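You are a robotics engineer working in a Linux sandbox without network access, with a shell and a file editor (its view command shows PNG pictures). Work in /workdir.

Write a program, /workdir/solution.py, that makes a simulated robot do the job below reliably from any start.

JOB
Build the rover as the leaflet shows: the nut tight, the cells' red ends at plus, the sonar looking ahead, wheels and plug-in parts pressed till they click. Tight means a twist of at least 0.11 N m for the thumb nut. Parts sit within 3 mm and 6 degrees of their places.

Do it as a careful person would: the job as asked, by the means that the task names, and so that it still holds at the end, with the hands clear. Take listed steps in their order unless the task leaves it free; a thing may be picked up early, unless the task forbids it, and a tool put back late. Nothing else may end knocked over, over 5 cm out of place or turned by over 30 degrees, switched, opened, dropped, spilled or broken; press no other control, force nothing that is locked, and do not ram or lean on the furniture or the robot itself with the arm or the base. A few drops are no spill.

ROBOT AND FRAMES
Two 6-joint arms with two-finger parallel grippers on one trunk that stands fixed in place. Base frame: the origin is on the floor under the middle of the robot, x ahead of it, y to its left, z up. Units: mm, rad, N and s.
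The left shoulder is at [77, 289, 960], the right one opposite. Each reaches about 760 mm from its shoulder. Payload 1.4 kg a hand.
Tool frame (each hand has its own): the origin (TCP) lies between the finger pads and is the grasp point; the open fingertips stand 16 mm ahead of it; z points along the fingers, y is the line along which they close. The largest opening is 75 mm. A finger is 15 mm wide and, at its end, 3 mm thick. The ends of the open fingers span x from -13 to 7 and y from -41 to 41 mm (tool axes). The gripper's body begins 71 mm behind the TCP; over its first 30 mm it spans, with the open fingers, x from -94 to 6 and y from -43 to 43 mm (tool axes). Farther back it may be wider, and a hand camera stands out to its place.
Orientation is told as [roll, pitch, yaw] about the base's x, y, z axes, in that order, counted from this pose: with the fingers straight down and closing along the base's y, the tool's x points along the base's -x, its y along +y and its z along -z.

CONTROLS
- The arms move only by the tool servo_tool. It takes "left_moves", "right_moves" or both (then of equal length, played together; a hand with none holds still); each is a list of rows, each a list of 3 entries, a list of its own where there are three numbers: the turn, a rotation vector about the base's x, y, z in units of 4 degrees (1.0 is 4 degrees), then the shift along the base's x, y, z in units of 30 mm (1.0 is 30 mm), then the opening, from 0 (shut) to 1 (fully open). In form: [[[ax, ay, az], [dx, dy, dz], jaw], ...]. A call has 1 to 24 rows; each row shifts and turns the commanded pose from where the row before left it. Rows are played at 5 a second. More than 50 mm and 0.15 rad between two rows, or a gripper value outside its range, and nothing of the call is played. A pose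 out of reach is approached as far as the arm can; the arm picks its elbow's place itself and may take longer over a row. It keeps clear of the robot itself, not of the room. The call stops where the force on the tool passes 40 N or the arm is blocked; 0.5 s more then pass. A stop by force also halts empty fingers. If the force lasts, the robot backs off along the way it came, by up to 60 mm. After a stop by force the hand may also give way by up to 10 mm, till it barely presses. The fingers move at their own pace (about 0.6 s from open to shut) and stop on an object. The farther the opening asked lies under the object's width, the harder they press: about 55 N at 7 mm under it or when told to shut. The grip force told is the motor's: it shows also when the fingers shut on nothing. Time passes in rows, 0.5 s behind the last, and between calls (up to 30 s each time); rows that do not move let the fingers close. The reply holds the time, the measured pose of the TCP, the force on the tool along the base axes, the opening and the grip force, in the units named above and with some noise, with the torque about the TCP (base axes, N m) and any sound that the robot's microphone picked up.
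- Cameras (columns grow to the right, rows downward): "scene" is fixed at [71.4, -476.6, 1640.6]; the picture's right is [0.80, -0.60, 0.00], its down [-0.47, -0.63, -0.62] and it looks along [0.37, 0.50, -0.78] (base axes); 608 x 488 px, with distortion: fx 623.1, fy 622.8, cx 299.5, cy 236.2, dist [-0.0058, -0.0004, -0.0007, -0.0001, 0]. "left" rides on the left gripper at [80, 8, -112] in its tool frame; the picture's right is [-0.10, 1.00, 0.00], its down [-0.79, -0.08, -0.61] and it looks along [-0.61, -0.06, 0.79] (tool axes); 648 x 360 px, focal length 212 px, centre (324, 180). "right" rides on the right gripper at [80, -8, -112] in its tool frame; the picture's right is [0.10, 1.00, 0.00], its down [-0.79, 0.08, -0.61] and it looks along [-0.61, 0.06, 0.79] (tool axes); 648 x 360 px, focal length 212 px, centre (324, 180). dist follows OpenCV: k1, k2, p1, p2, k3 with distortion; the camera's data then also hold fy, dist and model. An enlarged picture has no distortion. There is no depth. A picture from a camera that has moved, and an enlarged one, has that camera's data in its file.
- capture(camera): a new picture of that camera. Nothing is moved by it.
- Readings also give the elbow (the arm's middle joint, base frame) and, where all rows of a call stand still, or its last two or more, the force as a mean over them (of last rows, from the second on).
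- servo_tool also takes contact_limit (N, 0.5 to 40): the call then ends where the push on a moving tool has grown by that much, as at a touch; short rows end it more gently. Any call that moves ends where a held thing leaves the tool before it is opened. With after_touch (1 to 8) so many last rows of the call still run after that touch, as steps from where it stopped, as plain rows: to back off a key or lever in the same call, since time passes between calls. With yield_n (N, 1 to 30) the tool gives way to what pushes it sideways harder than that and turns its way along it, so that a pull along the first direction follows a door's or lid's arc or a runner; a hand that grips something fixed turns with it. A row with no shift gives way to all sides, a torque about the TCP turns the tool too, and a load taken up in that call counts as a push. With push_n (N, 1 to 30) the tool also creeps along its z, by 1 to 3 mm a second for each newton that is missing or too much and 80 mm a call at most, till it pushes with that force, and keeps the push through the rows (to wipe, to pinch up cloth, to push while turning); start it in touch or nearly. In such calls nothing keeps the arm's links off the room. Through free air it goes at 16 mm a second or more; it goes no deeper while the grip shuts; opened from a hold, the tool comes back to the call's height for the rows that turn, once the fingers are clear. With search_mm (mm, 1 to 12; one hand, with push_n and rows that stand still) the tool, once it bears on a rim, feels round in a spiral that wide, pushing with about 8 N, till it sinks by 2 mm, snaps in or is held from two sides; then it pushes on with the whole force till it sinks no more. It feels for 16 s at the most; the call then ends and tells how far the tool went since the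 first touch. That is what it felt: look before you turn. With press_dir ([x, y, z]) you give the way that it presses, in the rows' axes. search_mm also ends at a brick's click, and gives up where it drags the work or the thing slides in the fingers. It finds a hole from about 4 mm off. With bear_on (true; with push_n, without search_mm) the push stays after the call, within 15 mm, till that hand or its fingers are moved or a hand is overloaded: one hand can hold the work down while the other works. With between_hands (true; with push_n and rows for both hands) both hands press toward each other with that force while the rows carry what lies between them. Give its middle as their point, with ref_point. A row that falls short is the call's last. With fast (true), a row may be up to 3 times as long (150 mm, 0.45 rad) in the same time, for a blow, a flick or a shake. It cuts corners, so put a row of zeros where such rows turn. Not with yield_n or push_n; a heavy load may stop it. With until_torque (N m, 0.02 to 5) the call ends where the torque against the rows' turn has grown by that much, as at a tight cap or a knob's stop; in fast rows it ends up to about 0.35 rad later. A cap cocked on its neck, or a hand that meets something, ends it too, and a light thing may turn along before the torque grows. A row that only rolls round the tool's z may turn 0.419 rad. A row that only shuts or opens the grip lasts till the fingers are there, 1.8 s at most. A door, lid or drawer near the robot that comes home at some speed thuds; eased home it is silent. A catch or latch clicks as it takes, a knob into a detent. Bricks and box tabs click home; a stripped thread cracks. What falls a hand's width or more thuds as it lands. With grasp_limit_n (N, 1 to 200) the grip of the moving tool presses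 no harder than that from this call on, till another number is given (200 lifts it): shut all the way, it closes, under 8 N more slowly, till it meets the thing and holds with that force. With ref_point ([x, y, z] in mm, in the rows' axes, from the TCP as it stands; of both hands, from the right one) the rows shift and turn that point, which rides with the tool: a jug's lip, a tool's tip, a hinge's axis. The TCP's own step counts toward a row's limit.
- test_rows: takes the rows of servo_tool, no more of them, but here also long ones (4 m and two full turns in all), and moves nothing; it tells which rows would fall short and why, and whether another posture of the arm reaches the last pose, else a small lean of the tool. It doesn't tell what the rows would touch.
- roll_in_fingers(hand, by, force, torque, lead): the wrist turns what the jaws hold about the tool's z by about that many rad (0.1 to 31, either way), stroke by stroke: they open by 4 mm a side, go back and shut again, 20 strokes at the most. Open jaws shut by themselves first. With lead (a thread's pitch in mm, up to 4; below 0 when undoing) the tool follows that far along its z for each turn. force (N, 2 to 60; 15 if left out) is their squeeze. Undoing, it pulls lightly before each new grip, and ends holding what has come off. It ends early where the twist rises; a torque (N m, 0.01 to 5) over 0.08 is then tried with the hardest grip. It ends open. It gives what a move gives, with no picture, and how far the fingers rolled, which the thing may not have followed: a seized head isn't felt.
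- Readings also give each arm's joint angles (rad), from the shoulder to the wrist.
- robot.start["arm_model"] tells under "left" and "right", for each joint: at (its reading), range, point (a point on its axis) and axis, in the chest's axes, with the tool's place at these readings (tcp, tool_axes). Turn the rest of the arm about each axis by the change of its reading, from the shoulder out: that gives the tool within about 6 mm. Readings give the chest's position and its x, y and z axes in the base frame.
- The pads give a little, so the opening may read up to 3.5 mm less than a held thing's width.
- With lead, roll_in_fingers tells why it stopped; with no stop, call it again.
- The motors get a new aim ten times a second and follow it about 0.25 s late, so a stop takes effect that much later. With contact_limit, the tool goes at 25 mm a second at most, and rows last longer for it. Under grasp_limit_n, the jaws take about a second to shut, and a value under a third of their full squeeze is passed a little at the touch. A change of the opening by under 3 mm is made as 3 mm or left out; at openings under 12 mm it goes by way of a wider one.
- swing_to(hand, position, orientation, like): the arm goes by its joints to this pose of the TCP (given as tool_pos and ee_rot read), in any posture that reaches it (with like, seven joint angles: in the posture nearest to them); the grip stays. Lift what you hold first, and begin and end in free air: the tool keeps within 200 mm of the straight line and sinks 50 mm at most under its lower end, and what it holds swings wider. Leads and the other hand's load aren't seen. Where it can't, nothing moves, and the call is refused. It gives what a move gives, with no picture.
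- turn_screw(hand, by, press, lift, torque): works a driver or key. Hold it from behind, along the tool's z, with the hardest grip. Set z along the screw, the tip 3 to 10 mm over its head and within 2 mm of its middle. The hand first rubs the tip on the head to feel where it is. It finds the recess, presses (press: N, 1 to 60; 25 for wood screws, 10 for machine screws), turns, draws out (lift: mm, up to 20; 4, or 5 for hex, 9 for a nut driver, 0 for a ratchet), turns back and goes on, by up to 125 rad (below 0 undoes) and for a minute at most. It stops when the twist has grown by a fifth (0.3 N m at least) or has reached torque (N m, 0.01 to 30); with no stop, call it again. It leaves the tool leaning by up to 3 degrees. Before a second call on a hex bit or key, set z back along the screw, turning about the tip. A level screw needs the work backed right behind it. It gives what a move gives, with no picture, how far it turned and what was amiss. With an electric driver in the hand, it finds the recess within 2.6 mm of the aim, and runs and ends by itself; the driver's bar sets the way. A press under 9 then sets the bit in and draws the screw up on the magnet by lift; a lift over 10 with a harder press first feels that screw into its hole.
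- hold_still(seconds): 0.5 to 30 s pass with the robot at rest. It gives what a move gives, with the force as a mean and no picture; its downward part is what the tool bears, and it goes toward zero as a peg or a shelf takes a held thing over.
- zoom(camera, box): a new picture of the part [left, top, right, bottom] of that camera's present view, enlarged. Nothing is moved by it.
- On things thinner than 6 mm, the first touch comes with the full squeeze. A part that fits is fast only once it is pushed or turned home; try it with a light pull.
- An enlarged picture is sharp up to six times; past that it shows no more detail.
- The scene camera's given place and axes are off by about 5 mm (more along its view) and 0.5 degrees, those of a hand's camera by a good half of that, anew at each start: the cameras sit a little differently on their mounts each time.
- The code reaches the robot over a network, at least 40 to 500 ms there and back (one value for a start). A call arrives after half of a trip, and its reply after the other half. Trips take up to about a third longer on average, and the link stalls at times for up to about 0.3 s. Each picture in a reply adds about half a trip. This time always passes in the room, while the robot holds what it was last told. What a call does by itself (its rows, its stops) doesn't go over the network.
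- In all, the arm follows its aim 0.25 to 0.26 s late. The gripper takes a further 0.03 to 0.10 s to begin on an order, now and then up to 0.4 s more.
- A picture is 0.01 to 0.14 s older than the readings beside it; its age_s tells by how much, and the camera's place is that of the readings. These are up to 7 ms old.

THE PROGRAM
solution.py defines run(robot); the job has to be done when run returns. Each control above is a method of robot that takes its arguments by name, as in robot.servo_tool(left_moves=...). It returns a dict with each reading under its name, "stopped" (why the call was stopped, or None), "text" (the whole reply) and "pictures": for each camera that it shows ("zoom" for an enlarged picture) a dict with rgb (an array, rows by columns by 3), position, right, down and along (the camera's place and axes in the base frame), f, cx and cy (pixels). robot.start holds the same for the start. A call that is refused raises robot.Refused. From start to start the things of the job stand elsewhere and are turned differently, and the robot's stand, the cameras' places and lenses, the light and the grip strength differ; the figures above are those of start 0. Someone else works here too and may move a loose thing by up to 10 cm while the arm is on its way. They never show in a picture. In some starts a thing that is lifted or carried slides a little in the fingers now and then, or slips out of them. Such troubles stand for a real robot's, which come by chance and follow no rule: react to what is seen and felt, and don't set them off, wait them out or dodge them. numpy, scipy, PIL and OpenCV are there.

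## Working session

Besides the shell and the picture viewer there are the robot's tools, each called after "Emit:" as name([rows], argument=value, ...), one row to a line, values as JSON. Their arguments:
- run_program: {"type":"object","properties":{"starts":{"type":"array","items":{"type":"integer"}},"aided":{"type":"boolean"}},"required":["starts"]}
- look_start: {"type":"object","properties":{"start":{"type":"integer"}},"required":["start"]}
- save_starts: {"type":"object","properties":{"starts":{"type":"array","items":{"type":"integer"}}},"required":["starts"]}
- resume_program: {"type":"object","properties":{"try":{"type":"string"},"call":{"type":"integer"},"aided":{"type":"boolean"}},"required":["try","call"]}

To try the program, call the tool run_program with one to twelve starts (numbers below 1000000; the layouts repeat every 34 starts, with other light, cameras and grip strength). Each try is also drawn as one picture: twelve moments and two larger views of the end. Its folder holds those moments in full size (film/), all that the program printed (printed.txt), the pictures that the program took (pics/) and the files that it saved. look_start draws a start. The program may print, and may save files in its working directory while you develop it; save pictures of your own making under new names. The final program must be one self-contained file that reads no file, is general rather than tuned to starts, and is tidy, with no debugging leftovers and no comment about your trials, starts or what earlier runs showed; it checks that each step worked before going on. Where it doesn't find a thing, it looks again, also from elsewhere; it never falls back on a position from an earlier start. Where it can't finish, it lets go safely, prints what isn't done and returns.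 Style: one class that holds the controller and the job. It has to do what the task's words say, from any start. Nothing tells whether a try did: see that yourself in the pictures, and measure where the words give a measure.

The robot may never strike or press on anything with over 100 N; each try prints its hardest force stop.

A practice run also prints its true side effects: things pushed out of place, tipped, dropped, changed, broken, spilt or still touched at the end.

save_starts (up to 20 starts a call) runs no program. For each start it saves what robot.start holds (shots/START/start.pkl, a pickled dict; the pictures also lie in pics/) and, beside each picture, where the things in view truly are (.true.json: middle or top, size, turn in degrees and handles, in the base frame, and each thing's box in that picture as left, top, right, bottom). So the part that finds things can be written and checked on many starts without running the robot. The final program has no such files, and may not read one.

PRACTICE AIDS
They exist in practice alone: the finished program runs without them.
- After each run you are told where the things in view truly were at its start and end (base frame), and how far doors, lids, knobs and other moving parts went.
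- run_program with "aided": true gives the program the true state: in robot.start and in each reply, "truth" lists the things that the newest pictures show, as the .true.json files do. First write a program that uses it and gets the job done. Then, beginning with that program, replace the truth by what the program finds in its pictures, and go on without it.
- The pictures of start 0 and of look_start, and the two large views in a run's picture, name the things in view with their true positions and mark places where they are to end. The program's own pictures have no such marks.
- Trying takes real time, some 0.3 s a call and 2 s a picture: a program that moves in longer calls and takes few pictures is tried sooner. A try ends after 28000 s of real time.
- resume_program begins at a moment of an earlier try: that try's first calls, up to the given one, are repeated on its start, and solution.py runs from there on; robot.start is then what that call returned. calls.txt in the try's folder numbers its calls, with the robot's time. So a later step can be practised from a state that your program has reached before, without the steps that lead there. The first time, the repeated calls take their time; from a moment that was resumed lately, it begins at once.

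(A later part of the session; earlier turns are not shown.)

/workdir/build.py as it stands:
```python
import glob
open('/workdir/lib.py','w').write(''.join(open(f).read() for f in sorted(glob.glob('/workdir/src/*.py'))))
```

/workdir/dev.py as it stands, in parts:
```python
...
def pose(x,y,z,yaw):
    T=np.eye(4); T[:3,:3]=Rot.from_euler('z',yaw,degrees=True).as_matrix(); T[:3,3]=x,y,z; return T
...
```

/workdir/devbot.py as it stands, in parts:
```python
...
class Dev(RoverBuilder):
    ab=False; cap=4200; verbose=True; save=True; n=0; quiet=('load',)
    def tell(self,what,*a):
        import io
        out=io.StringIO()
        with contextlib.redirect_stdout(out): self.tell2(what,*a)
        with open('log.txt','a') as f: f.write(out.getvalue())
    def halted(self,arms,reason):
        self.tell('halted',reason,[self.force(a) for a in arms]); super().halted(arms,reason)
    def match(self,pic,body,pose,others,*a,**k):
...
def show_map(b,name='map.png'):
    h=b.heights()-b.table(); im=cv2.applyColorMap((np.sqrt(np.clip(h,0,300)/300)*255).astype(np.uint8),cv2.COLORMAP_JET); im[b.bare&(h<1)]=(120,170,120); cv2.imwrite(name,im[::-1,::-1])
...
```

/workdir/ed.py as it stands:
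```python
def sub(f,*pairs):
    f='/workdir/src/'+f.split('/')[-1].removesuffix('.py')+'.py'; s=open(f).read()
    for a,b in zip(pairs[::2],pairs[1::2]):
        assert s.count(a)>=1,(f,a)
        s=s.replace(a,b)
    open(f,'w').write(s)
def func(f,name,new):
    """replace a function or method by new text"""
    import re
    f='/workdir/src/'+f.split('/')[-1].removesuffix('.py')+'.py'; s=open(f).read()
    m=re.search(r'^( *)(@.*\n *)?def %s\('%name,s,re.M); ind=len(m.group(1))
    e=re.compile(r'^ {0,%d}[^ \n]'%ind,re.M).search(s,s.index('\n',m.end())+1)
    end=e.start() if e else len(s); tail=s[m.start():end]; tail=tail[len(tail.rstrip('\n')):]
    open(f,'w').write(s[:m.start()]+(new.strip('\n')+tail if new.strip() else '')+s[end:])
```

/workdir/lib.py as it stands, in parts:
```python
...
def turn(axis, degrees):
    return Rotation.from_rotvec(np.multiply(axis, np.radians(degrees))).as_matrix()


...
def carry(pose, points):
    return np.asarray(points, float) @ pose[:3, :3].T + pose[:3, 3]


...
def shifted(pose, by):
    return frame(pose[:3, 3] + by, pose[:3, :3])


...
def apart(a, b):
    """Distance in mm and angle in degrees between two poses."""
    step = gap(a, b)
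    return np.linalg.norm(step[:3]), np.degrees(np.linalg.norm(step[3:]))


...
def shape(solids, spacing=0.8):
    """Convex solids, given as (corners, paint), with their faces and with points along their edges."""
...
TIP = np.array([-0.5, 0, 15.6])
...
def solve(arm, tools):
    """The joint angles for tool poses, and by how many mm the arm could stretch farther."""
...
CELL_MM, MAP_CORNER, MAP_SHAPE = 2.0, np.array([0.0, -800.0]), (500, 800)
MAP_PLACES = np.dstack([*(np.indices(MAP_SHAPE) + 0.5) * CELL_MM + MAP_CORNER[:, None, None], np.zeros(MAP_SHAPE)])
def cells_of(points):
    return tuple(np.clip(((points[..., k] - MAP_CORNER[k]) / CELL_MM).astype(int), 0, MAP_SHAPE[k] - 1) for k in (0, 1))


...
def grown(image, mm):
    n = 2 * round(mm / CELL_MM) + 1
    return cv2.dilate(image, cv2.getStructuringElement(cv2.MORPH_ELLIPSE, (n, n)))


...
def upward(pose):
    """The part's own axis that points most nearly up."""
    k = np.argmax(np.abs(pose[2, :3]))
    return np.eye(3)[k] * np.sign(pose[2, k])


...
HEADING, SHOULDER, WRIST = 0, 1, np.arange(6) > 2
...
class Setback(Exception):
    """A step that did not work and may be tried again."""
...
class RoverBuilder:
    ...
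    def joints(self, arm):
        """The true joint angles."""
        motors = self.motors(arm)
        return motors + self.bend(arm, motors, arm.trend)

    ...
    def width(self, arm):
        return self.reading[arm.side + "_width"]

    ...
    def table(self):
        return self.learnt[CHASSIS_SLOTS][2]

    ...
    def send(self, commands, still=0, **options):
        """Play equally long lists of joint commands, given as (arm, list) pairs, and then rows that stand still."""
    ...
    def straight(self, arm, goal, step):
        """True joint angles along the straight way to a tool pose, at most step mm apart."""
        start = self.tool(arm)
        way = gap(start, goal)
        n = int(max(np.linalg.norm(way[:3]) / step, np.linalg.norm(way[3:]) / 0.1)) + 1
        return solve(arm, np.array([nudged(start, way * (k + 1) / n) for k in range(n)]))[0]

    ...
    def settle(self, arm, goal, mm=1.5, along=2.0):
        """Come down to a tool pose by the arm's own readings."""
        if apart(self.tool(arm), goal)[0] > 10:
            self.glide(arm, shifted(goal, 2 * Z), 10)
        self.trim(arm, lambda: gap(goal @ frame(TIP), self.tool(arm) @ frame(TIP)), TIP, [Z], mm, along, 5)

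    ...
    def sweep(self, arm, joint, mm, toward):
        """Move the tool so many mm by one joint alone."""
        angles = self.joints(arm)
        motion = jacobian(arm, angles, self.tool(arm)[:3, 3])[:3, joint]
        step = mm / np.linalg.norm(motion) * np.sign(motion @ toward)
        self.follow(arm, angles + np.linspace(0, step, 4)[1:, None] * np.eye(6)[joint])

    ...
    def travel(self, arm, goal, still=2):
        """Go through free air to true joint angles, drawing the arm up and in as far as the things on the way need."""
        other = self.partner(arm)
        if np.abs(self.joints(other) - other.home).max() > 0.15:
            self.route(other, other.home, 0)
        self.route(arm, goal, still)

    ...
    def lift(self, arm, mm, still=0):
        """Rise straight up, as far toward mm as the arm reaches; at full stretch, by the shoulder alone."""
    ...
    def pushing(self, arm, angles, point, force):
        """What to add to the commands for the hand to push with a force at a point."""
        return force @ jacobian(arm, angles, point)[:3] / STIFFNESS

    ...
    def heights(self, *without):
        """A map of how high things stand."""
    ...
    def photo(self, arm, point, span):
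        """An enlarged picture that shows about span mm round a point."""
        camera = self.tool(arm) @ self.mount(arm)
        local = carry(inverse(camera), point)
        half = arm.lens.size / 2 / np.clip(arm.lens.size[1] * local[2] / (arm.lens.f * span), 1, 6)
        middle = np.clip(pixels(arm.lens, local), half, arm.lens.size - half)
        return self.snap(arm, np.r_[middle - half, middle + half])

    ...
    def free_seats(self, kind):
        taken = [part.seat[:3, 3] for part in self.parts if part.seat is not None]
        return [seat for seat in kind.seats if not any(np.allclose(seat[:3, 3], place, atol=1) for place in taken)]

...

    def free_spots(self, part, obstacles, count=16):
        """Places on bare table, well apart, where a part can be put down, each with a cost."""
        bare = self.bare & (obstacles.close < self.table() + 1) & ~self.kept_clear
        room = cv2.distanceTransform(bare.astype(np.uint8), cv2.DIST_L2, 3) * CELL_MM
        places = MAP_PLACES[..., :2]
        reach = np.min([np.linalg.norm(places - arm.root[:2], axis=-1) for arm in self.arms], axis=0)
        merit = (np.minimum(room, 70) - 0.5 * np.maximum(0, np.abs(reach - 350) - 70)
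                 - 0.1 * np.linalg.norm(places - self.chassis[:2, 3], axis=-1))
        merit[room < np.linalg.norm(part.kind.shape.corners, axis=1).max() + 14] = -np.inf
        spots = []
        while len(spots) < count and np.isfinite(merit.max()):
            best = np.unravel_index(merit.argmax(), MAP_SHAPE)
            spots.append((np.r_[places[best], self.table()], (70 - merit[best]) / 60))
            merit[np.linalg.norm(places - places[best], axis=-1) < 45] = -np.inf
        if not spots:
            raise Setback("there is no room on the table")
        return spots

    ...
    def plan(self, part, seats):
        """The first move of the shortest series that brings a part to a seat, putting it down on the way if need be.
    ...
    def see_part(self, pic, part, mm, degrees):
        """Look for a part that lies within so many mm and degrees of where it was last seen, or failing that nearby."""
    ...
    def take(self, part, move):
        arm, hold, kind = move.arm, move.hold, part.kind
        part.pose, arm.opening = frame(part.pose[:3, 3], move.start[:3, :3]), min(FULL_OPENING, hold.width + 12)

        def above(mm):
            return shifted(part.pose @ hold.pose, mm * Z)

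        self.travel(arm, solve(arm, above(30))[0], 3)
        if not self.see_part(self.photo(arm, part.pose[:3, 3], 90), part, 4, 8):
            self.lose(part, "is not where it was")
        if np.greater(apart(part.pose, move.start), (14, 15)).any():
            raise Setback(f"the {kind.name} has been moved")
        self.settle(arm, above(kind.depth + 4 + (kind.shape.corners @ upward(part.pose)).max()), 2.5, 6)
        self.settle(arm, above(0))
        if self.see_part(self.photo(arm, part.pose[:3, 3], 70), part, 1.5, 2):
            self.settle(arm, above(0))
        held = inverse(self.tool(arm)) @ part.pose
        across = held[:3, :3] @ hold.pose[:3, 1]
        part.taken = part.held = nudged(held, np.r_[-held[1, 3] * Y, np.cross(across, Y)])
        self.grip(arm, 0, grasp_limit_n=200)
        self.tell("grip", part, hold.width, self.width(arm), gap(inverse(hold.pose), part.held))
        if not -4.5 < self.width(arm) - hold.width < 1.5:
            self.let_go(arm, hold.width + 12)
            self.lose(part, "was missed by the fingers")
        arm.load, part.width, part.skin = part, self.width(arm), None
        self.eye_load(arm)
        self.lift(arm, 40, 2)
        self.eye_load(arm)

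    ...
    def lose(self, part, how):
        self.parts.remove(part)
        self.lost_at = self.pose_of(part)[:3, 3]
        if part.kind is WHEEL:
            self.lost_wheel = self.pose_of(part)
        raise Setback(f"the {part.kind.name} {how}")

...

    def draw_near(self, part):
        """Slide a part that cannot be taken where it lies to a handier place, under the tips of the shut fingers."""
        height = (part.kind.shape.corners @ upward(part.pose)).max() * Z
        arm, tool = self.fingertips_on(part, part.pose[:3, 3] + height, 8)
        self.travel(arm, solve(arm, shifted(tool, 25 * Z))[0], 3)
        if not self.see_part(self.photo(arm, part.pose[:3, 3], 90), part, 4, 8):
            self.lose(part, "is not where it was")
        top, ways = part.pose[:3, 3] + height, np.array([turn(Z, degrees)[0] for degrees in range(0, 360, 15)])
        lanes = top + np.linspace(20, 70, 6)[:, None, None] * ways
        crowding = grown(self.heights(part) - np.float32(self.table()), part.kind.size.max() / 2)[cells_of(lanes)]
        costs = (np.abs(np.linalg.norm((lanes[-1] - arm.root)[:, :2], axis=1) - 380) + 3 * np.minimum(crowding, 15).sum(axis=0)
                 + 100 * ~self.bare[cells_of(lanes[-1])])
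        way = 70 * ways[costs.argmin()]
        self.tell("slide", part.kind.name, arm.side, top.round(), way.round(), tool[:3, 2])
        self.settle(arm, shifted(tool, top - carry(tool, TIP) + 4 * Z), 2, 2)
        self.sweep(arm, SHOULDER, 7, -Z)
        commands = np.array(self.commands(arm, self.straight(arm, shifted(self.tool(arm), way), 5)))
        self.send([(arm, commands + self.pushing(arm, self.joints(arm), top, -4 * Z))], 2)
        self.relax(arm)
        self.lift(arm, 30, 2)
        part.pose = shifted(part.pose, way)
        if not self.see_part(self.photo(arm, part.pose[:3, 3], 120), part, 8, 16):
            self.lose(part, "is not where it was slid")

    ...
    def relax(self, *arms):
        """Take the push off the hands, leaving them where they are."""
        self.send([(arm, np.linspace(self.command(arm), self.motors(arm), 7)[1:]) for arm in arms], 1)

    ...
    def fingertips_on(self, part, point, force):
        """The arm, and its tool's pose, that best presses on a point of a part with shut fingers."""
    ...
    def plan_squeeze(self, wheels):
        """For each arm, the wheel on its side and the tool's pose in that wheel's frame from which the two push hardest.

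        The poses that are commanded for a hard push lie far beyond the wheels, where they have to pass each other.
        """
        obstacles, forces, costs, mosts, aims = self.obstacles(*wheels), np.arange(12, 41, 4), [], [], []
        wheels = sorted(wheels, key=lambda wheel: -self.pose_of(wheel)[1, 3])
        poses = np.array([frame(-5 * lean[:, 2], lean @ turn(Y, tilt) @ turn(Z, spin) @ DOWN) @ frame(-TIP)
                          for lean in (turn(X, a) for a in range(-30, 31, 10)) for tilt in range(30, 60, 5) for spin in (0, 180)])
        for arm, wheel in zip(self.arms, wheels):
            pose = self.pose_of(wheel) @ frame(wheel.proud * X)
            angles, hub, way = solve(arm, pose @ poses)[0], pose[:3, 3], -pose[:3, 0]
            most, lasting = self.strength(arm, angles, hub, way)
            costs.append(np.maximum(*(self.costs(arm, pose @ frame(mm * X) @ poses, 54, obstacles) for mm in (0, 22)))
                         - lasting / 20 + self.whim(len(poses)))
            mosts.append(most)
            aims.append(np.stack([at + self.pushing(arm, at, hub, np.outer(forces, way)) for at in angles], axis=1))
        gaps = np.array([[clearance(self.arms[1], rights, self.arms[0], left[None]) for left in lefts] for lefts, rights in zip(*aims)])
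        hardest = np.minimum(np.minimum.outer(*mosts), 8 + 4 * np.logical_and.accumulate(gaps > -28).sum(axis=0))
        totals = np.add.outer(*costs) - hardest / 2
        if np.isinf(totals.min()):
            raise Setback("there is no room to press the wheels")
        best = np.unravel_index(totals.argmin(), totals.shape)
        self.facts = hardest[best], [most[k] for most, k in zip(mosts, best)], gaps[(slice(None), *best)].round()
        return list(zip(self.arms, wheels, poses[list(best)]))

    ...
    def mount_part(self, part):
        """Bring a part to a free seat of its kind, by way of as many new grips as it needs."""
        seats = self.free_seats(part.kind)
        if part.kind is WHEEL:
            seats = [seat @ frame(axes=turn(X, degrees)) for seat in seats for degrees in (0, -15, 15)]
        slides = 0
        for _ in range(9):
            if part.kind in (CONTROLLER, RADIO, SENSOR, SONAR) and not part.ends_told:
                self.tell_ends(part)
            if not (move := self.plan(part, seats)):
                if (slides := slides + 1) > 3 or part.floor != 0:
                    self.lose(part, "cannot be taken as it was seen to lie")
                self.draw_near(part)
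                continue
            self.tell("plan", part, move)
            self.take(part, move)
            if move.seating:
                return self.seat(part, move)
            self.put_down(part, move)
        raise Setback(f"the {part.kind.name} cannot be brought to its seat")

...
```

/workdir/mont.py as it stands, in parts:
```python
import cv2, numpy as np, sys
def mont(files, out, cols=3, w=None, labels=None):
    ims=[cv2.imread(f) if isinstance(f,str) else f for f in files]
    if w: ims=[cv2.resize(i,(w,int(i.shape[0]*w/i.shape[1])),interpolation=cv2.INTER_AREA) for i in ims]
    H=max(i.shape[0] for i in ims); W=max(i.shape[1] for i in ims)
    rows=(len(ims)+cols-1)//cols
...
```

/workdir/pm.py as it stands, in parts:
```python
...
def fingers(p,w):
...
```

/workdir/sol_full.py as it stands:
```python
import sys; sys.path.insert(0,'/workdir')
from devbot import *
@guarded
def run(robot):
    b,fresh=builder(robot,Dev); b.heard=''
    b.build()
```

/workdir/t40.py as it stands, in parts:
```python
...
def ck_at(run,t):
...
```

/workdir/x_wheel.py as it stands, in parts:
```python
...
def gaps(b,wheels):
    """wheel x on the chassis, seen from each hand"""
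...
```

```bash
cd /workdir && cp -r src src_072 && cat > /tmp/e.py <<'EOF'
from ed import *
sub('f_motion','if apart(self.tool(arm), goal)[0] > 10:','if apart(self.tool(arm), goal)[0] > 7:')
sub('i_handle','if not -4.5 < self.width(arm) - hold.width < 1.5:','if not -2.4 - min(2, self.tries) < self.width(arm) - hold.width < 1.5:')
func('h_plan','free_spots','''
    def handiness(self, obstacles):
        """Maps of how many mm of bare table there are round each place, and of how well a part would lie there."""
        bare = self.bare & (obstacles.close < self.table() + 1) & ~self.kept_clear
        room = cv2.distanceTransform(bare.astype(np.uint8), cv2.DIST_L2, 3) * CELL_MM
        places = MAP_PLACES[..., :2]
        reach = np.min([np.linalg.norm(places - arm.root[:2], axis=-1) for arm in self.arms], axis=0)
        return room, (np.minimum(room, 70) - 0.5 * np.maximum(0, np.abs(reach - 350) - 70)
                      - 0.1 * np.linalg.norm(places - self.chassis[:2, 3], axis=-1))

    def free_spots(self, part, obstacles, count=16):
        """Places on bare table, well apart, where a part can be put down, each with a cost."""
        (room, merit), places, spots = self.handiness(obstacles), MAP_PLACES[..., :2], []
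        merit[room < np.linalg.norm(part.kind.shape.corners, axis=1).max() + 14] = -np.inf
        while len(spots) < count and np.isfinite(merit.max()):
            best = np.unravel_index(merit.argmax(), MAP_SHAPE)
            spots.append((np.r_[places[best], self.table()], (70 - merit[best]) / 60))
            merit[np.linalg.norm(places - places[best], axis=-1) < 45] = -np.inf
        if not spots:
            raise Setback("there is no room on the table")
        return spots

    def plan_slide(self, arm, part, tool):
        """The shift along a free lane of the table that brings a part under the fingertips to the handiest place."""
        obstacles, radius = self.obstacles(part), part.kind.size.max() / 2
        lanes = np.arange(20, 141, 10)[:, None, None] * np.array([turn(Z, degrees)[0] for degrees in range(0, 360, 15)])
        cells = cells_of(part.pose[:3, 3] + lanes)
        crowding = np.minimum(grown(obstacles.close - np.float32(self.table()), radius), 15)[cells]
        brink = grown((~self.bare).astype(np.uint8), radius + 10)[cells]
        barred = np.isinf(self.costs(arm, np.array([shifted(tool, lane + 4 * Z) for lane in lanes.reshape(-1, 3)]), 0, obstacles))
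        costs = np.cumsum(2 + 2 * crowding + 30 * brink + 100 * barred.reshape(brink.shape), axis=0)
        return lanes[np.unravel_index(np.argmin(costs - self.handiness(obstacles)[1][cells]), brink.shape)]
''')
func('i_handle','draw_near','''
    def draw_near(self, part):
        """Slide a part that cannot be taken where it lies to a handier place, under the tips of the shut fingers."""
        height = (part.kind.shape.corners @ upward(part.pose)).max() * Z
        arm, tool = self.fingertips_on(part, part.pose[:3, 3] + height, 8)
        self.travel(arm, solve(arm, shifted(tool, 25 * Z))[0], 3)
        if not self.see_part(self.photo(arm, part.pose[:3, 3], 90), part, 4, 8):
            self.lose(part, "is not where it was")
        top = part.pose[:3, 3] + height
        tool = shifted(tool, top - carry(tool, TIP))
        way = self.plan_slide(arm, part, tool)
        self.tell("slide", part.kind.name, arm.side, top.round(), way.round(), tool[:3, 2])
        self.settle(arm, shifted(tool, 4 * Z), 2, 2)
        self.sweep(arm, SHOULDER, 7, -Z)
        commands = np.array(self.commands(arm, self.straight(arm, shifted(self.tool(arm), way), 5)))
        self.send([(arm, commands + self.pushing(arm, self.joints(arm), top, -4 * Z))], 2)
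        self.relax(arm)
        self.lift(arm, 30, 2)
        part.pose = shifted(part.pose, way)
        self.lose(part, "has to be found anew, as it may have tipped in the slide")
''')
sub('k_job','''        slides = 0
''','','''                if (slides := slides + 1) > 3 or part.floor != 0:
                    self.lose(part, "cannot be taken as it was seen to lie")
                self.draw_near(part)
                continue
''','''                if part.floor != 0:
                    self.lose(part, "cannot be taken as it was seen to lie")
                return self.draw_near(part)
''')
sub('j_steps','totals = np.add.outer(*costs) - hardest / 2','totals = np.add.outer(*costs) - hardest / 2 + np.maximum(0, -gaps[:-1].min(axis=0)) / 15')
EOF
PYTHONPATH=. python3 /tmp/e.py && python3 build.py && python3 chk.py; cat t40.py t70.py; grep -h " slide " runs/07*/log.txt runs/069*/log.txt | head -20
```

```text
unused tell args
never used RoverBuilder
never used __init__
never used build
from devbot import *
import json,dev,t31
trace=functools.lru_cache(None)(t31.trace)
@functools.lru_cache(None)
def _cams(run):
    b=load_ck('runs/%s/ck_0_*.pkl'%run); T=trace(run)
    return np.array([(links(a.as_read,np.array([r[2][a.side][5] for r in T],float))[0]@a.mount)[:,:3,3] for a in b.arms]),[float(l.split()[1]) for l in open('runs/%s/calls.txt'%run)]
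def pic_time(run,call):
    """clock, arm index and trace index of a saved zoom"""
    d=json.load(open('runs/%s/pics/%03d_zoom.json'%(run,call))); cams,calls=_cams(run); ts=np.array([r[0] for r in trace(run)])
    e=np.linalg.norm(cams-d['position'],axis=2)+0.003*np.abs(ts-calls[min(call,len(calls))-1]); a,k=np.unravel_index(e.argmin(),e.shape); return ts[k],a,k
def zooms(run): return sorted(int(os.path.basename(f).split('_')[0]) for f in glob.glob('runs/%s/pics/*_zoom.png'%run))
def ck_at(run,t):
    cks=sorted(glob.glob('runs/%s/ck_*.pkl'%run),key=lambda f:float(f.split('_')[-1][:-4])); b=load_ck([f for f in cks if float(f.split('_')[-1][:-4])<=t+.01][-1]); patch(b)
    T=min(trace(run),key=lambda r:abs(r[0]-t)); b.reading={'clock':t}; b.tell=lambda *a:None
    for a in b.arms:
        q=T[2][a.side][5]; full=np.zeros(7); full[JOINTS]=(q-a.zero)/a.signs; b.reading[a.side+'_joint angles']=full; b.reading[a.side+'_width']=T[2][a.side][4]
    b.chassis=T[1].astype(float); b.__class__=RoverBuilder; return b
def at_call(run,call):
    """builder at the last checkpoint before a picture, and that picture"""
    t,a,k=pic_time(run,call); b=ck_at(run,t); pic=picture(dev.load('runs/%s/pics/%03d_zoom.png'%(run,call))); arm=b.arms[a]
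    pic.arm,pic.motors,pic.trend=arm,b.motors(arm),arm.trend; pic.fingers=finger_shape(round(b.width(arm),1)); b.place_camera(pic)
    return b,pic
def load_match(f):
    d,name,pose,others,a,k,score=pickle.load(open(f,'rb')); d['rgb']=cv2.imdecode(d['rgb'],1).astype(np.float32); pic=SimpleNamespace(**d)
    sh=lambda n:getattr(FIXED[n],'shape',FIXED[n]) if isinstance(n,str) else finger_shape(round(n,1))
    return pic,sh(name),pose,[(sh(n),p) for n,p in others],a,k,score,name
from t40 import *
import sys,time
for run in sorted(glob.glob('runs/072_*')):
    run=run[5:]
    for t in [float(l.split()[2]) for l in open('runs/%s/log.txt'%run) if l.startswith('CK') and 'press the wheels' in l]:
        b=ck_at(run,t+1); b.tries=0
        g=b.plan_squeeze([p for p in b.parts if p.kind is WHEEL])
        # actual
        tb=[float(l.split()[0]) for l in open('runs/%s/log.txt'%run) if ' gripped ' in l and float(l.split()[0])>t]
        if not tb: continue
        c=ck_at(run,tb[0]); fs=np.arange(14,42,4); aims=[]
        for arm,w,h in g:
            arm=c.arms[arm.side=='right']; P=c.pose_of(w); aims.append(c.motors(arm)+c.pushing(arm,c.joints(arm),P[:3,3],np.outer(fs,-P[:3,0])))
        gaps=[clearance(c.arms[1].as_read,r[None],c.arms[0].as_read,l[None])[0] for l,r in zip(*aims)]
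        print(run,int(t),b.chassis[:2,3].round(),b.facts,'actual',np.round(gaps),[c.tool(a)[:3,2].round(1).tolist() for a in c.arms], [np.sign(c.tool(a)[2,0]) for a in c.arms])
1887.4 slide cell right [358.  -8. 758.] [-18.  68.   0.] [ 0.  0. -1.]
1424.3 slide radio left [214. -78. 758.] [18. 68.  0.] [-0.47 -0.17 -0.87]
1450.0 slide radio left [231. -18. 758.] [-35. -61.   0.] [-0.26  0.   -0.97]
1473.9 slide radio left [206. -73. 758.] [35. 61.  0.] [-0.47 -0.17 -0.87]
1528.0 slide radio left [232. -17. 758.] [-35. -61.   0.] [-0.26  0.   -0.97]
1555.3 slide radio left [205. -72. 758.] [35. 61.  0.] [-0.47 -0.17 -0.87]
1583.2 slide radio left [234. -16. 758.] [-35. -61.   0.] [-0.24 -0.09 -0.97]
1650.3 slide radio left [205. -71. 758.] [35. 61.  0.] [-0.38 -0.32 -0.87]
1683.7 slide radio right [203. -56. 758.] [35. 61.  0.] [-0.38  0.32 -0.87]
1163.9 slide controller right [218.  19. 755.] [ 68. -18.   0.] [-0.47  0.17 -0.87]
1851.4 slide controller right [210.  17. 756.] [-18.  68.   0.] [-0.47  0.17 -0.87]
1891.8 slide controller left [194.  77. 755.] [ 35. -61.   0.] [-0.47  0.17 -0.87]
1943.0 slide controller left [226.  26. 755.] [ 18. -68.   0.] [-0.38 -0.32 -0.87]
2535.5 slide line sensor right [ 489. -126.  770.] [-18.  68.   0.] [ 0.  0. -1.]
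2611.5 slide line sensor right [474. -91. 770.] [-0. 70.  0.] [ 0.  0. -1.]
2747.9 slide line sensor right [480. -97. 770.] [-0. 70.  0.] [ 0.  0. -1.]
```

```bash
cd /workdir && grep -l " slide " runs/07*/log.txt runs/069*/log.txt; cat > t78.py <<'EOF'
from t40 import *
import time
for f in glob.glob('runs/07*/log.txt')+glob.glob('runs/069*/log.txt'):
    run=f.split('/')[1]
    L=[l for l in open(f) if ' slide ' in l]
    for l in L[:1]:
        t=float(l.split()[0]); b=ck_at(run,t); b.tries=0
        top=np.array([float(x) for x in re.findall(r'\[([^\]]*)\]',l)[0].split()])
        ps=[p for p in b.parts if p.seat is None]
        if not ps: continue
        p=min(ps,key=lambda p:np.linalg.norm(p.pose[:2,3]-top[:2]))
        p.pose[:2,3]=top[:2]
        arm,tool=b.fingertips_on(p,top,8); t0=time.time(); way=b.plan_slide(arm,p,tool); dt=time.time()-t0
        print(run,l.strip(),'->',p.kind.name,arm.side,way.round(),'%.2f'%dt,b.chassis[:2,3].round())
        show_map(b,'tmp/map_%s.png'%run); im=cv2.imread('tmp/map_%s.png'%run)
        px=lambda q:(799-int((q[1]+800)/2),499-int(q[0]/2))
        cv2.arrowedLine(im,px(top),px(top+way),(255,255,255),1); cv2.imwrite('tmp/map_%s.png'%run,im[120:440,200:600])
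        p.pose=shifted(p.pose,way); m=b.plan(p,b.free_seats(p.kind)); print('   then',m and (m.arm.side,m.seating,np.round(m.hold.tilts)))
EOF
rm -f tmp/map_*; OMP_NUM_THREADS=1 python3 t78.py; python3 mont.py tmp/m.png 2 700 tmp/map_*.png
```

```text
runs/072_start77/log.txt
runs/072_start81/log.txt
runs/072_start85/log.txt
runs/069_start17/log.txt
runs/069_start26/log.txt
072_start81 1424.3 slide radio left [214. -78. 758.] [18. 68.  0.] [-0.47 -0.17 -0.87] -> radio left [ 5. 19.  0.] 0.06 [369. -69.]
   then ('right', True, array([24., 24.]))
072_start85 1163.9 slide controller right [218.  19. 755.] [ 68. -18.   0.] [-0.47  0.17 -0.87] -> controller right [-5. 19.  0.] 0.06 [374.  73.]
   then None
072_start77 1887.4 slide cell right [358.  -8. 758.] [-18.  68.   0.] [ 0.  0. -1.] -> cell right [80.  0.  0.] 0.08 [ 358. -112.]
   then ('right', True, array([0., 0.]))
069_start26 2535.5 slide line sensor right [ 489. -126.  770.] [-18.  68.   0.] [ 0.  0. -1.] -> line sensor right [-23.  87.   0.] 0.06 [ 369. -132.]
   then ('right', True, array([6., 6.]))
069_start17 1851.4 slide controller right [210.  17. 756.] [-18.  68.   0.] [-0.47  0.17 -0.87] -> controller right [ 10. -17.   0.] 0.06 [376.  71.]
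   then None
```

```bash
cd /workdir && OMP_NUM_THREADS=1 python3 t70.py | cut -c1-260
```

```text
072_start70 1323 [ 411. -158.] (np.int64(32), [np.int64(35), np.int64(32)], array([22., 14., 10.,  1.,  8.,  1.,  3., -3.])) actual [ 10.  -3.  -8. -15. -17.  -6.  -7.] [[0.3, -0.7, -0.6], [-0.0, 0.5, -0.9]] [np.float64(-1.0), np.float64(1.0)]
072_start71 1290 [467. 180.] (np.int64(38), [np.int64(41), np.int64(38)], array([33., 20., 14., 12.,  4.,  4., 12.,  8.])) actual [ 23.  17.  13.   7.  -8. -20. -24.] [[-0.0, -0.6, -0.8], [-0.2, 0.8, -0.6]] [np.float64(1.0), np.float64(-1.0)]
072_start72 1305 [ 410. -138.] (np.int64(33), [np.int64(34), np.int64(33)], array([21., 14.,  8., -2.,  1.,  1., -4.,  1.])) actual [ 11.   2.  -3. -12. -17. -21. -39.] [[-0.1, -0.8, -0.6], [-0.0, 0.6, -0.8]] [np.float64(-1.0), np.float64(1.0)]
072_start74 1318 [ 378. -110.] (np.int64(36), [np.int64(36), np.int64(36)], array([ 18.,   7.,   0.,  -7.,  -7.,   7.,  -4., -17.])) actual [ -3. -14. -15. -33. -24. -12. -14.] [[-0.0, -0.8, -0.6], [-0.3, 0.5, -0.8]] [np.float64(-1.0), np.float64(1.0)]
072_start74 1417 [ 376. -109.] (np.int64(36), [np.int64(37), np.int64(36)], array([22., 11.,  6., -1., -3.,  9.,  7., -3.])) actual [ -3. -14. -15. -33. -24. -12. -14.] [[-0.0, -0.8, -0.6], [-0.3, 0.5, -0.8]] [np.float64(-1.0), np.float64(1.0)]
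072_start75 920 [392. 106.] (np.int64(28), [np.int64(29), np.int64(35)], array([-14., -21., -27., -25., -19., -38., -32., -35.])) actual [  1. -15. -19. -27. -31. -38. -37.] [[0.1, -0.5, -0.9], [-0.0, 0.7, -0.7]] [np.float64(1.0), np.float64(-1.0)]
072_start76 1143 [385. -89.] (np.int64(35), [np.int64(38), np.int64(35)], array([20., 12.,  5., -4., -3.,  9.,  7., 13.])) actual [  8.  -2. -10. -16. -17. -27. -24.] [[0.2, -0.6, -0.8], [-0.2, 0.6, -0.8]] [np.float64(-1.0), np.float64(1.0)]
072_start77 1306 [ 376. -111.] (np.int64(36), [np.int64(36), np.int64(37)], array([17., 10.,  3., -5.,  6., 23., 14., 10.])) actual [  2. -13. -24. -36. -34. -39. -43.] [[0.0, -0.7, -0.7], [-0.2, 0.6, -0.8]] [np.float64(-1.0), np.float64(1.0)]
072_start77 1415 [ 375. -113.] (np.int64(36), [np.int64(36), np.int64(37)], array([ 15.,   6.,  -1., -12.,  -3.,   9.,  14.,  12.])) actual [  3.  -9. -12. -16. -27. -44. -41.] [[0.3, -0.7, -0.7], [-0.0, 0.6, -0.8]] [np.float64(-1.0), np.float64(1.0)]
072_start77 1634 [ 369. -111.] (np.int64(40), [np.int64(40), np.int64(41)], array([29., 12.,  3.,  2.,  2., -1., -0.,  8.])) actual [ -3. -19. -42. -37. -29. -43. -51.] [[0.0, -0.7, -0.8], [0.1, 0.8, -0.6]] [np.float64(-1.0), np.float64(-1.0)]
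072_start78 1011 [395. 103.] (np.int64(33), [np.int64(34), np.int64(33)], array([  4.,  -9., -23., -26.,  -5.,   2.,  -0., -14.])) actual [-26. -19. -33. -34. -42. -37. -45.] [[-0.3, -0.6, -0.7], [0.3, 0.6, -0.7]] [np.float64(-1.0), np.float64(-1.0)]
072_start81 1166 [367. -72.] (np.int64(37), [np.int64(37), np.int64(37)], array([ 23.,   7.,  -0.,  -7.,  -7.,  -7., -13., -25.])) actual [ -1. -11. -22. -23. -30. -19. -28.] [[0.1, -0.7, -0.7], [-0.0, 0.6, -0.8]] [np.float64(-1.0), np.float64(1.0)]
072_start83 1070 [379.  85.] (np.int64(36), [np.int64(36), np.int64(37)], array([ 14.,  -1., -14., -14., -26., -24., -25., -40.])) actual [  9.  -0.  -9. -13. -16. -32. -42.] [[0.0, -0.6, -0.8], [0.1, 0.7, -0.7]] [np.float64(1.0), np.float64(-1.0)]
072_start85 974 [378.  70.] (np.int64(32), [np.int64(32), np.int64(32)], array([ 20.,  12.,   9.,  -0.,  -9., -13., -11., -20.])) actual [ 10.   4.  -9.  -7. -15. -12. -23.] [[-0.3, -0.5, -0.8], [0.3, 0.7, -0.7]] [np.float64(1.0), np.float64(-1.0)]
072_start99 1478 [380.  82.] (np.int64(32), [np.int64(33), np.int64(35)], array([ 11., -11., -25., -25., -26., -28., -30., -47.])) actual [-11. -25. -22. -28. -25. -41. -49.] [[-0.1, -0.7, -0.7], [0.2, 0.8, -0.6]] [np.float64(-1.0), np.float64(-1.0)]
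```

View /workdir/tmp/m.png

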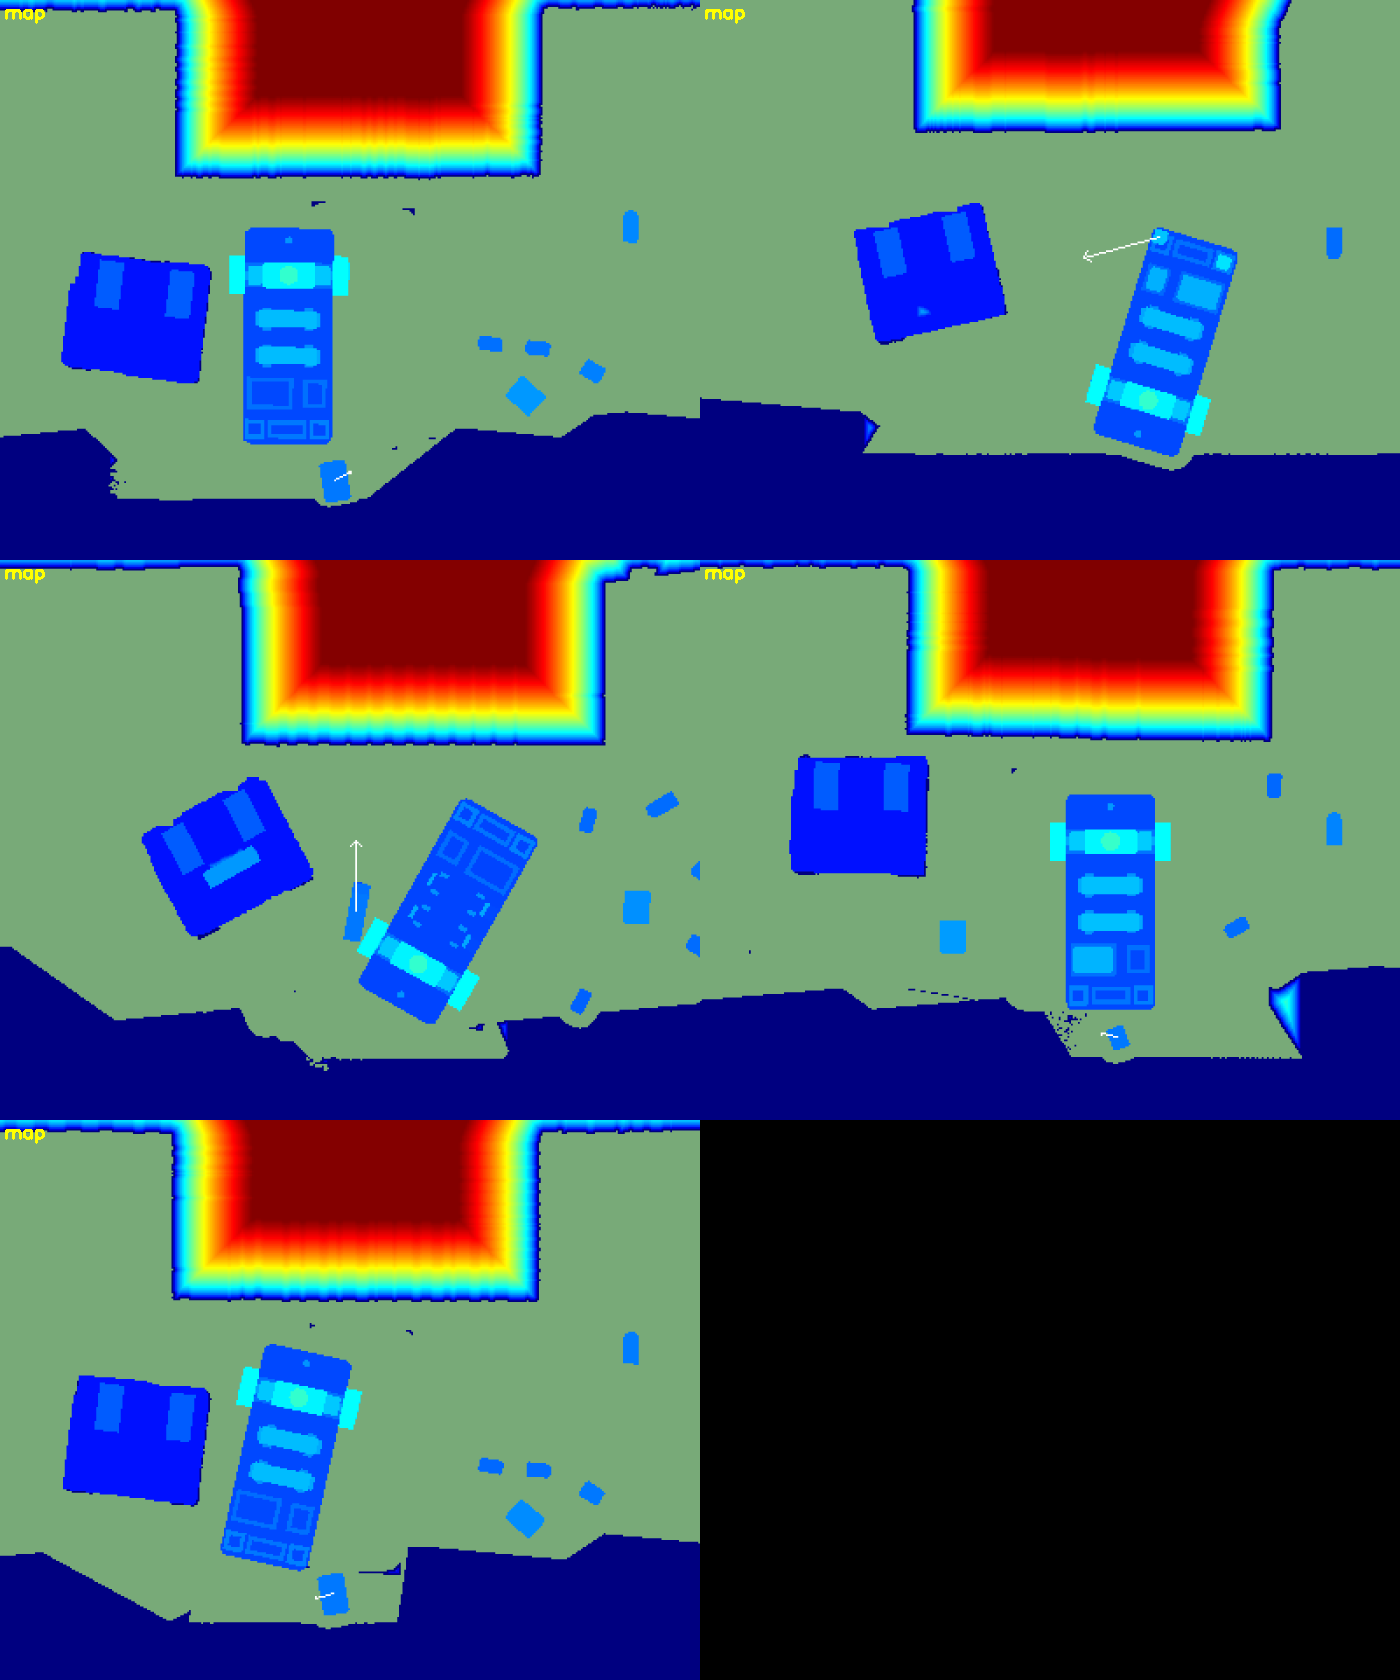

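```bash
cd /workdir && cat > /tmp/e.py <<'EOF'
from ed import *
func('h_plan','plan_slide','''
    def plan_slide(self, arm, part, tool):
        """The shift along a free lane, and no nearer to the table's edge, that brings a part to the handiest place."""
        obstacles, radius, place = self.obstacles(part), part.kind.size.max() / 2, part.pose[:3, 3]
        lanes = np.arange(20, 141, 10)[:, None, None] * np.array([turn(Z, degrees)[0] for degrees in range(0, 360, 15)])
        table, cells = self.bare.astype(np.uint8), cells_of(place + lanes)
        table = cv2.fillConvexPoly(table, cv2.convexHull(cv2.findNonZero(table)), 1)
        inland = cv2.distanceTransform(table, cv2.DIST_L2, 3) * CELL_MM
        brink = np.maximum(0, min(radius + 25, inland[cells_of(place)]) - inland[cells])
        crowding = np.minimum(grown(self.heights(part) - np.float32(self.table()), radius), 15)[cells]
        barred = np.isinf(self.costs(arm, np.array([shifted(tool, lane + 4 * Z) for lane in lanes.reshape(-1, 3)]), 0, obstacles))
        costs = np.cumsum(1 + crowding + 5 * brink + 30 * barred.reshape(brink.shape), axis=0)
        return lanes[np.unravel_index(np.argmin(costs - self.handiness(obstacles)[1][cells]), brink.shape)]
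''')
sub('h_plan','''                      - 0.1 * np.linalg.norm(places - self.chassis[:2, 3], axis=-1))''','''                      - 0.1 * np.linalg.norm(places - self.chassis[:2, 3], axis=-1) - 1.5 * np.maximum(0, 280 - places[..., 0]))''')
sub('i_handle','self.lose(part, "has to be found anew, as it may have tipped in the slide")','self.lose(part, "could not be taken where it lay, and has been slid")')
EOF
PYTHONPATH=. python3 /tmp/e.py && python3 build.py && python3 chk.py; rm -f tmp/map_*; OMP_NUM_THREADS=1 python3 t78.py; python3 mont.py tmp/m.png 3 460 tmp/map_*.png
```

```text
unused tell args
never used RoverBuilder
never used __init__
never used build
072_start81 1424.3 slide radio left [214. -78. 758.] [18. 68.  0.] [-0.47 -0.17 -0.87] -> radio left [19.  5.  0.] 0.07 [369. -69.]
   then None
072_start85 1163.9 slide controller right [218.  19. 755.] [ 68. -18.   0.] [-0.47  0.17 -0.87] -> controller right [104. -60.   0.] 0.07 [374.  73.]
   then ('left', True, array([0., 0.]))
072_start77 1887.4 slide cell right [358.  -8. 758.] [-18.  68.   0.] [ 0.  0. -1.] -> cell right [80.  0.  0.] 0.08 [ 358. -112.]
   then ('right', True, array([0., 0.]))
069_start26 2535.5 slide line sensor right [ 489. -126.  770.] [-18.  68.   0.] [ 0.  0. -1.] -> line sensor right [-23.  87.   0.] 0.07 [ 369. -132.]
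   then ('right', True, array([6., 6.]))
069_start17 1851.4 slide controller right [210.  17. 756.] [-18.  68.   0.] [-0.47  0.17 -0.87] -> controller right [ 99. -99.   0.] 0.07 [376.  71.]
   then ('left', True, array([6., 6.]))
```

View /workdir/tmp/m.png

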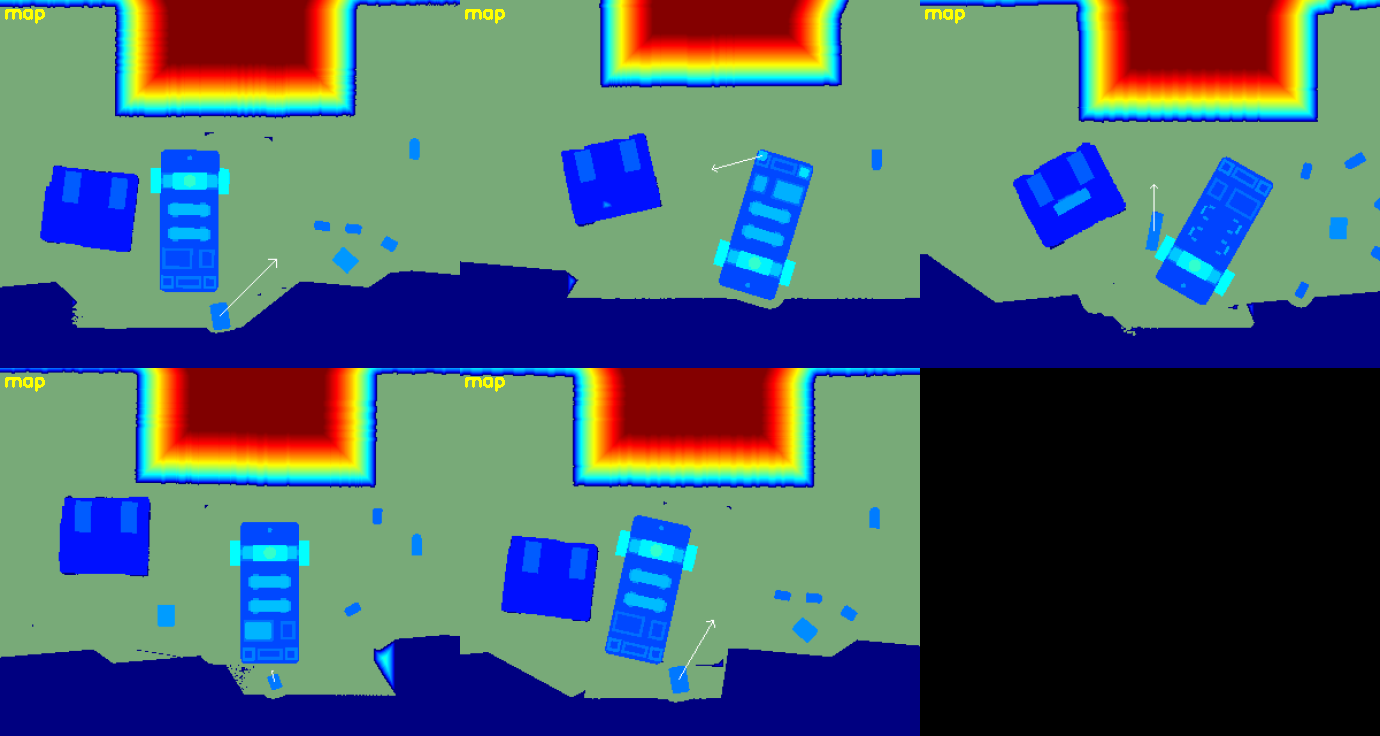

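```bash
cd /workdir && cat > t79.py <<'EOF'
from t40 import *
b=ck_at('072_start81',1424.3); b.tries=0; self=b
part=[p for p in b.parts if p.kind is RADIO][0]; top=np.array([214,-78,758.]); part.pose[:2,3]=top[:2]
arm,tool=b.fingertips_on(part,top,8); print(arm.side,tool.round(2))
obstacles, radius, place = self.obstacles(part), part.kind.size.max() / 2, part.pose[:3, 3]
lanes = np.arange(20, 141, 10)[:, None, None] * np.array([turn(Z, degrees)[0] for degrees in range(0, 360, 15)])
table, cells = self.bare.astype(np.uint8), cells_of(place + lanes)
table = cv2.fillConvexPoly(table, cv2.convexHull(cv2.findNonZero(table)), 1)
inland = cv2.distanceTransform(table, cv2.DIST_L2, 3) * CELL_MM
brink = np.maximum(0, min(radius + 25, inland[cells_of(place)]) - inland[cells])
crowding = np.minimum(grown(self.heights(part) - np.float32(self.table()), radius), 15)[cells]
barred = np.isinf(self.costs(arm, np.array([shifted(tool, lane + 4 * Z) for lane in lanes.reshape(-1, 3)]), 0, obstacles)).reshape(brink.shape)
M=self.handiness(obstacles)[1][cells]
for k in (0,4,5,6,18,19,20):
    print(lanes[-1,k].round(),'\n brink',brink[:,k].round(),'\n crowd',crowding[:,k].round(),'\n bar',barred[:,k]*1,'\n merit',M[:,k].round())
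EOF
OMP_NUM_THREADS=1 python3 t79.py
```

```text
left [[ -0.34   0.81  -0.47 221.16]
 [  0.94   0.3   -0.17 -74.86]
 [ -0.    -0.5   -0.87 771.51]
 [  0.     0.     0.     1.  ]]
[140.   0.   0.] 
 brink [0. 0. 0. 0. 0. 0. 0. 0. 0. 0. 0. 0. 0.] 
 crowd [12. 15. 15. 15. 15. 15. 15. 15. 15. 15. 15. 15. 15.] 
 bar [0 0 1 1 0 1 1 1 1 1 1 1 1] 
 merit [-71. -65. -49. -33. -17.  -8.  -7.  -6.  -5.  -4.  -3.  -3.  -2.]
[  70. -121.    0.] 
 brink [0. 0. 0. 0. 0. 0. 0. 0. 0. 0. 0. 0. 0.] 
 crowd [ 0.  0. 12. 12. 12.  0.  0.  0.  0.  0.  0.  0.  0.] 
 bar [0 0 0 0 1 1 1 1 1 1 1 1 1] 
 merit [-86. -86. -84. -81. -75. -70. -54. -41. -23. -10.   7.  17.  10.]
[  36. -135.    0.] 
 brink [0. 0. 0. 0. 0. 0. 0. 0. 0. 0. 0. 0. 0.] 
 crowd [0. 0. 0. 0. 0. 0. 0. 0. 0. 0. 0. 0. 0.] 
 bar [0 0 0 0 1 1 1 1 1 1 1 1 1] 
 merit [-93. -95. -94. -92. -92. -88. -82. -73. -64. -54. -52. -55. -61.]
[   0. -140.    0.] 
 brink [0. 0. 2. 2. 2. 2. 2. 2. 2. 4. 4. 4. 4.] 
 crowd [0. 0. 0. 0. 0. 0. 0. 0. 0. 0. 0. 0. 0.] 
 bar [0 0 0 0 0 1 1 1 1 1 1 1 1] 
 merit [-102. -107. -111. -115. -119. -123. -127. -131. -134. -138. -142. -145. -147.]
[ -0. 140.   0.] 
 brink [ 2.  4.  6.  7.  8. 11. 13. 14. 16. 17. 19. 20. 21.] 
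 crowd [0. 0. 0. 0. 0. 0. 0. 0. 0. 0. 0. 0. 0.] 
 bar [0 0 0 0 0 0 0 0 0 0 0 0 0] 
 merit [ -90.  -92. -100. -108. -110. -117. -118. -118. -119. -119. -120. -120. -121.]
[ 36. 135.   0.] 
 brink [0. 0. 0. 0. 0. 0. 0. 0. 0. 0. 0. 0. 0.] 
 crowd [0. 0. 0. 3. 3. 3. 0. 0. 0. 0. 0. 0. 0.] 
 bar [0 0 0 0 0 0 0 0 0 0 0 0 0] 
 merit [-82. -84. -89. -90. -89. -83. -80. -80. -77. -71. -69. -66. -61.]
[ 70. 121.   0.] 
 brink [0. 0. 0. 0. 0. 0. 0. 0. 0. 0. 0. 0. 0.] 
 crowd [ 0.  0. 12. 15. 15. 15. 12.  0.  0.  0.  0.  0.  0.] 
 bar [0 0 0 0 1 1 0 0 0 0 0 0 0] 
 merit [-78. -75. -76. -71. -66. -58. -43. -29. -14.  -5.   9.  10.  14.]
```

```bash
cd /workdir && cat > /tmp/e.py <<'EOF'
from ed import *
sub('h_plan','np.cumsum(1 + crowding + 5 * brink + 30 * barred.reshape(brink.shape), axis=0)','np.cumsum(3 * crowding + 5 * brink + 30 * barred.reshape(brink.shape) - 1, axis=0)')
EOF
PYTHONPATH=. python3 /tmp/e.py && python3 build.py && python3 chk.py; OMP_NUM_THREADS=1 python3 t78.py; grep CK runs/072_start81/log.txt | sed -n 10,22p; grep CK runs/072_start85/log.txt | sed -n 10,16p
```

```text
unused tell args
never used RoverBuilder
never used __init__
never used build
072_start81 1424.3 slide radio left [214. -78. 758.] [18. 68.  0.] [-0.47 -0.17 -0.87] -> radio left [19.  5.  0.] 0.08 [369. -69.]
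   then None
072_start85 1163.9 slide controller right [218.  19. 755.] [ 68. -18.   0.] [-0.47  0.17 -0.87] -> controller right [113. -65.   0.] 0.07 [374.  73.]
   then ('left', True, array([0., 0.]))
072_start77 1887.4 slide cell right [358.  -8. 758.] [-18.  68.   0.] [ 0.  0. -1.] -> cell right [80.  0.  0.] 0.07 [ 358. -112.]
   then ('right', True, array([0., 0.]))
069_start26 2535.5 slide line sensor right [ 489. -126.  770.] [-18.  68.   0.] [ 0.  0. -1.] -> line sensor right [-23.  87.   0.] 0.06 [ 369. -132.]
   then ('right', True, array([6., 6.]))
069_start17 1851.4 slide controller right [210.  17. 756.] [-18.  68.   0.] [-0.47  0.17 -0.87] -> controller right [ 99. -99.   0.] 0.06 [376.  71.]
   then ('left', True, array([6., 6.]))
CK 402 571 tighten the thumb nut
CK 611 1011 mount the wheel
CK 652 1072 mount the wheel
CK 718 1166 press the wheels home
CK 764 1258 mount the cell
CK 795 1312 mount the cell
CK 824 1359 mount the controller
CK 856 1409 mount the radio
CK 894 1504 find the radio
CK 899 1508 mount the radio
CK 937 1612 find the radio
CK 945 1625 bring the chassis within reach
CK 945 1625 mount the radio
CK 600 914 mount the wheel
CK 646 974 press the wheels home
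CK 687 1047 mount the cell
CK 718 1096 mount the cell
CK 746 1139 mount the controller
CK 800 1241 mount the radio
CK 858 1324 mount the line sensor
```

```bash
cd /workdir && sed -i 's/barred.reshape(brink.shape) - 1, axis=0/barred.reshape(brink.shape) - 3, axis=0/' src/h_plan.py && python3 build.py && OMP_NUM_THREADS=1 python3 t78.py; cp sol_full.py solution.py; sed -i 's/cap=4200/cap=1560/' devbot.py
```

```text
072_start81 1424.3 slide radio left [214. -78. 758.] [18. 68.  0.] [-0.47 -0.17 -0.87] -> radio left [ 36. 135.   0.] 0.07 [369. -69.]
   then ('left', True, array([0., 0.]))
072_start85 1163.9 slide controller right [218.  19. 755.] [ 68. -18.   0.] [-0.47  0.17 -0.87] -> controller right [113. -65.   0.] 0.07 [374.  73.]
   then ('left', True, array([0., 0.]))
072_start77 1887.4 slide cell right [358.  -8. 758.] [-18.  68.   0.] [ 0.  0. -1.] -> cell right [-28. 106.   0.] 0.07 [ 358. -112.]
   then ('right', True, array([0., 0.]))
069_start26 2535.5 slide line sensor right [ 489. -126.  770.] [-18.  68.   0.] [ 0.  0. -1.] -> line sensor right [-23.  87.   0.] 0.06 [ 369. -132.]
   then ('right', True, array([6., 6.]))
069_start17 1851.4 slide controller right [210.  17. 756.] [-18.  68.   0.] [-0.47  0.17 -0.87] -> controller right [ 99. -99.   0.] 0.06 [376.  71.]
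   then ('left', True, array([6., 6.]))
```

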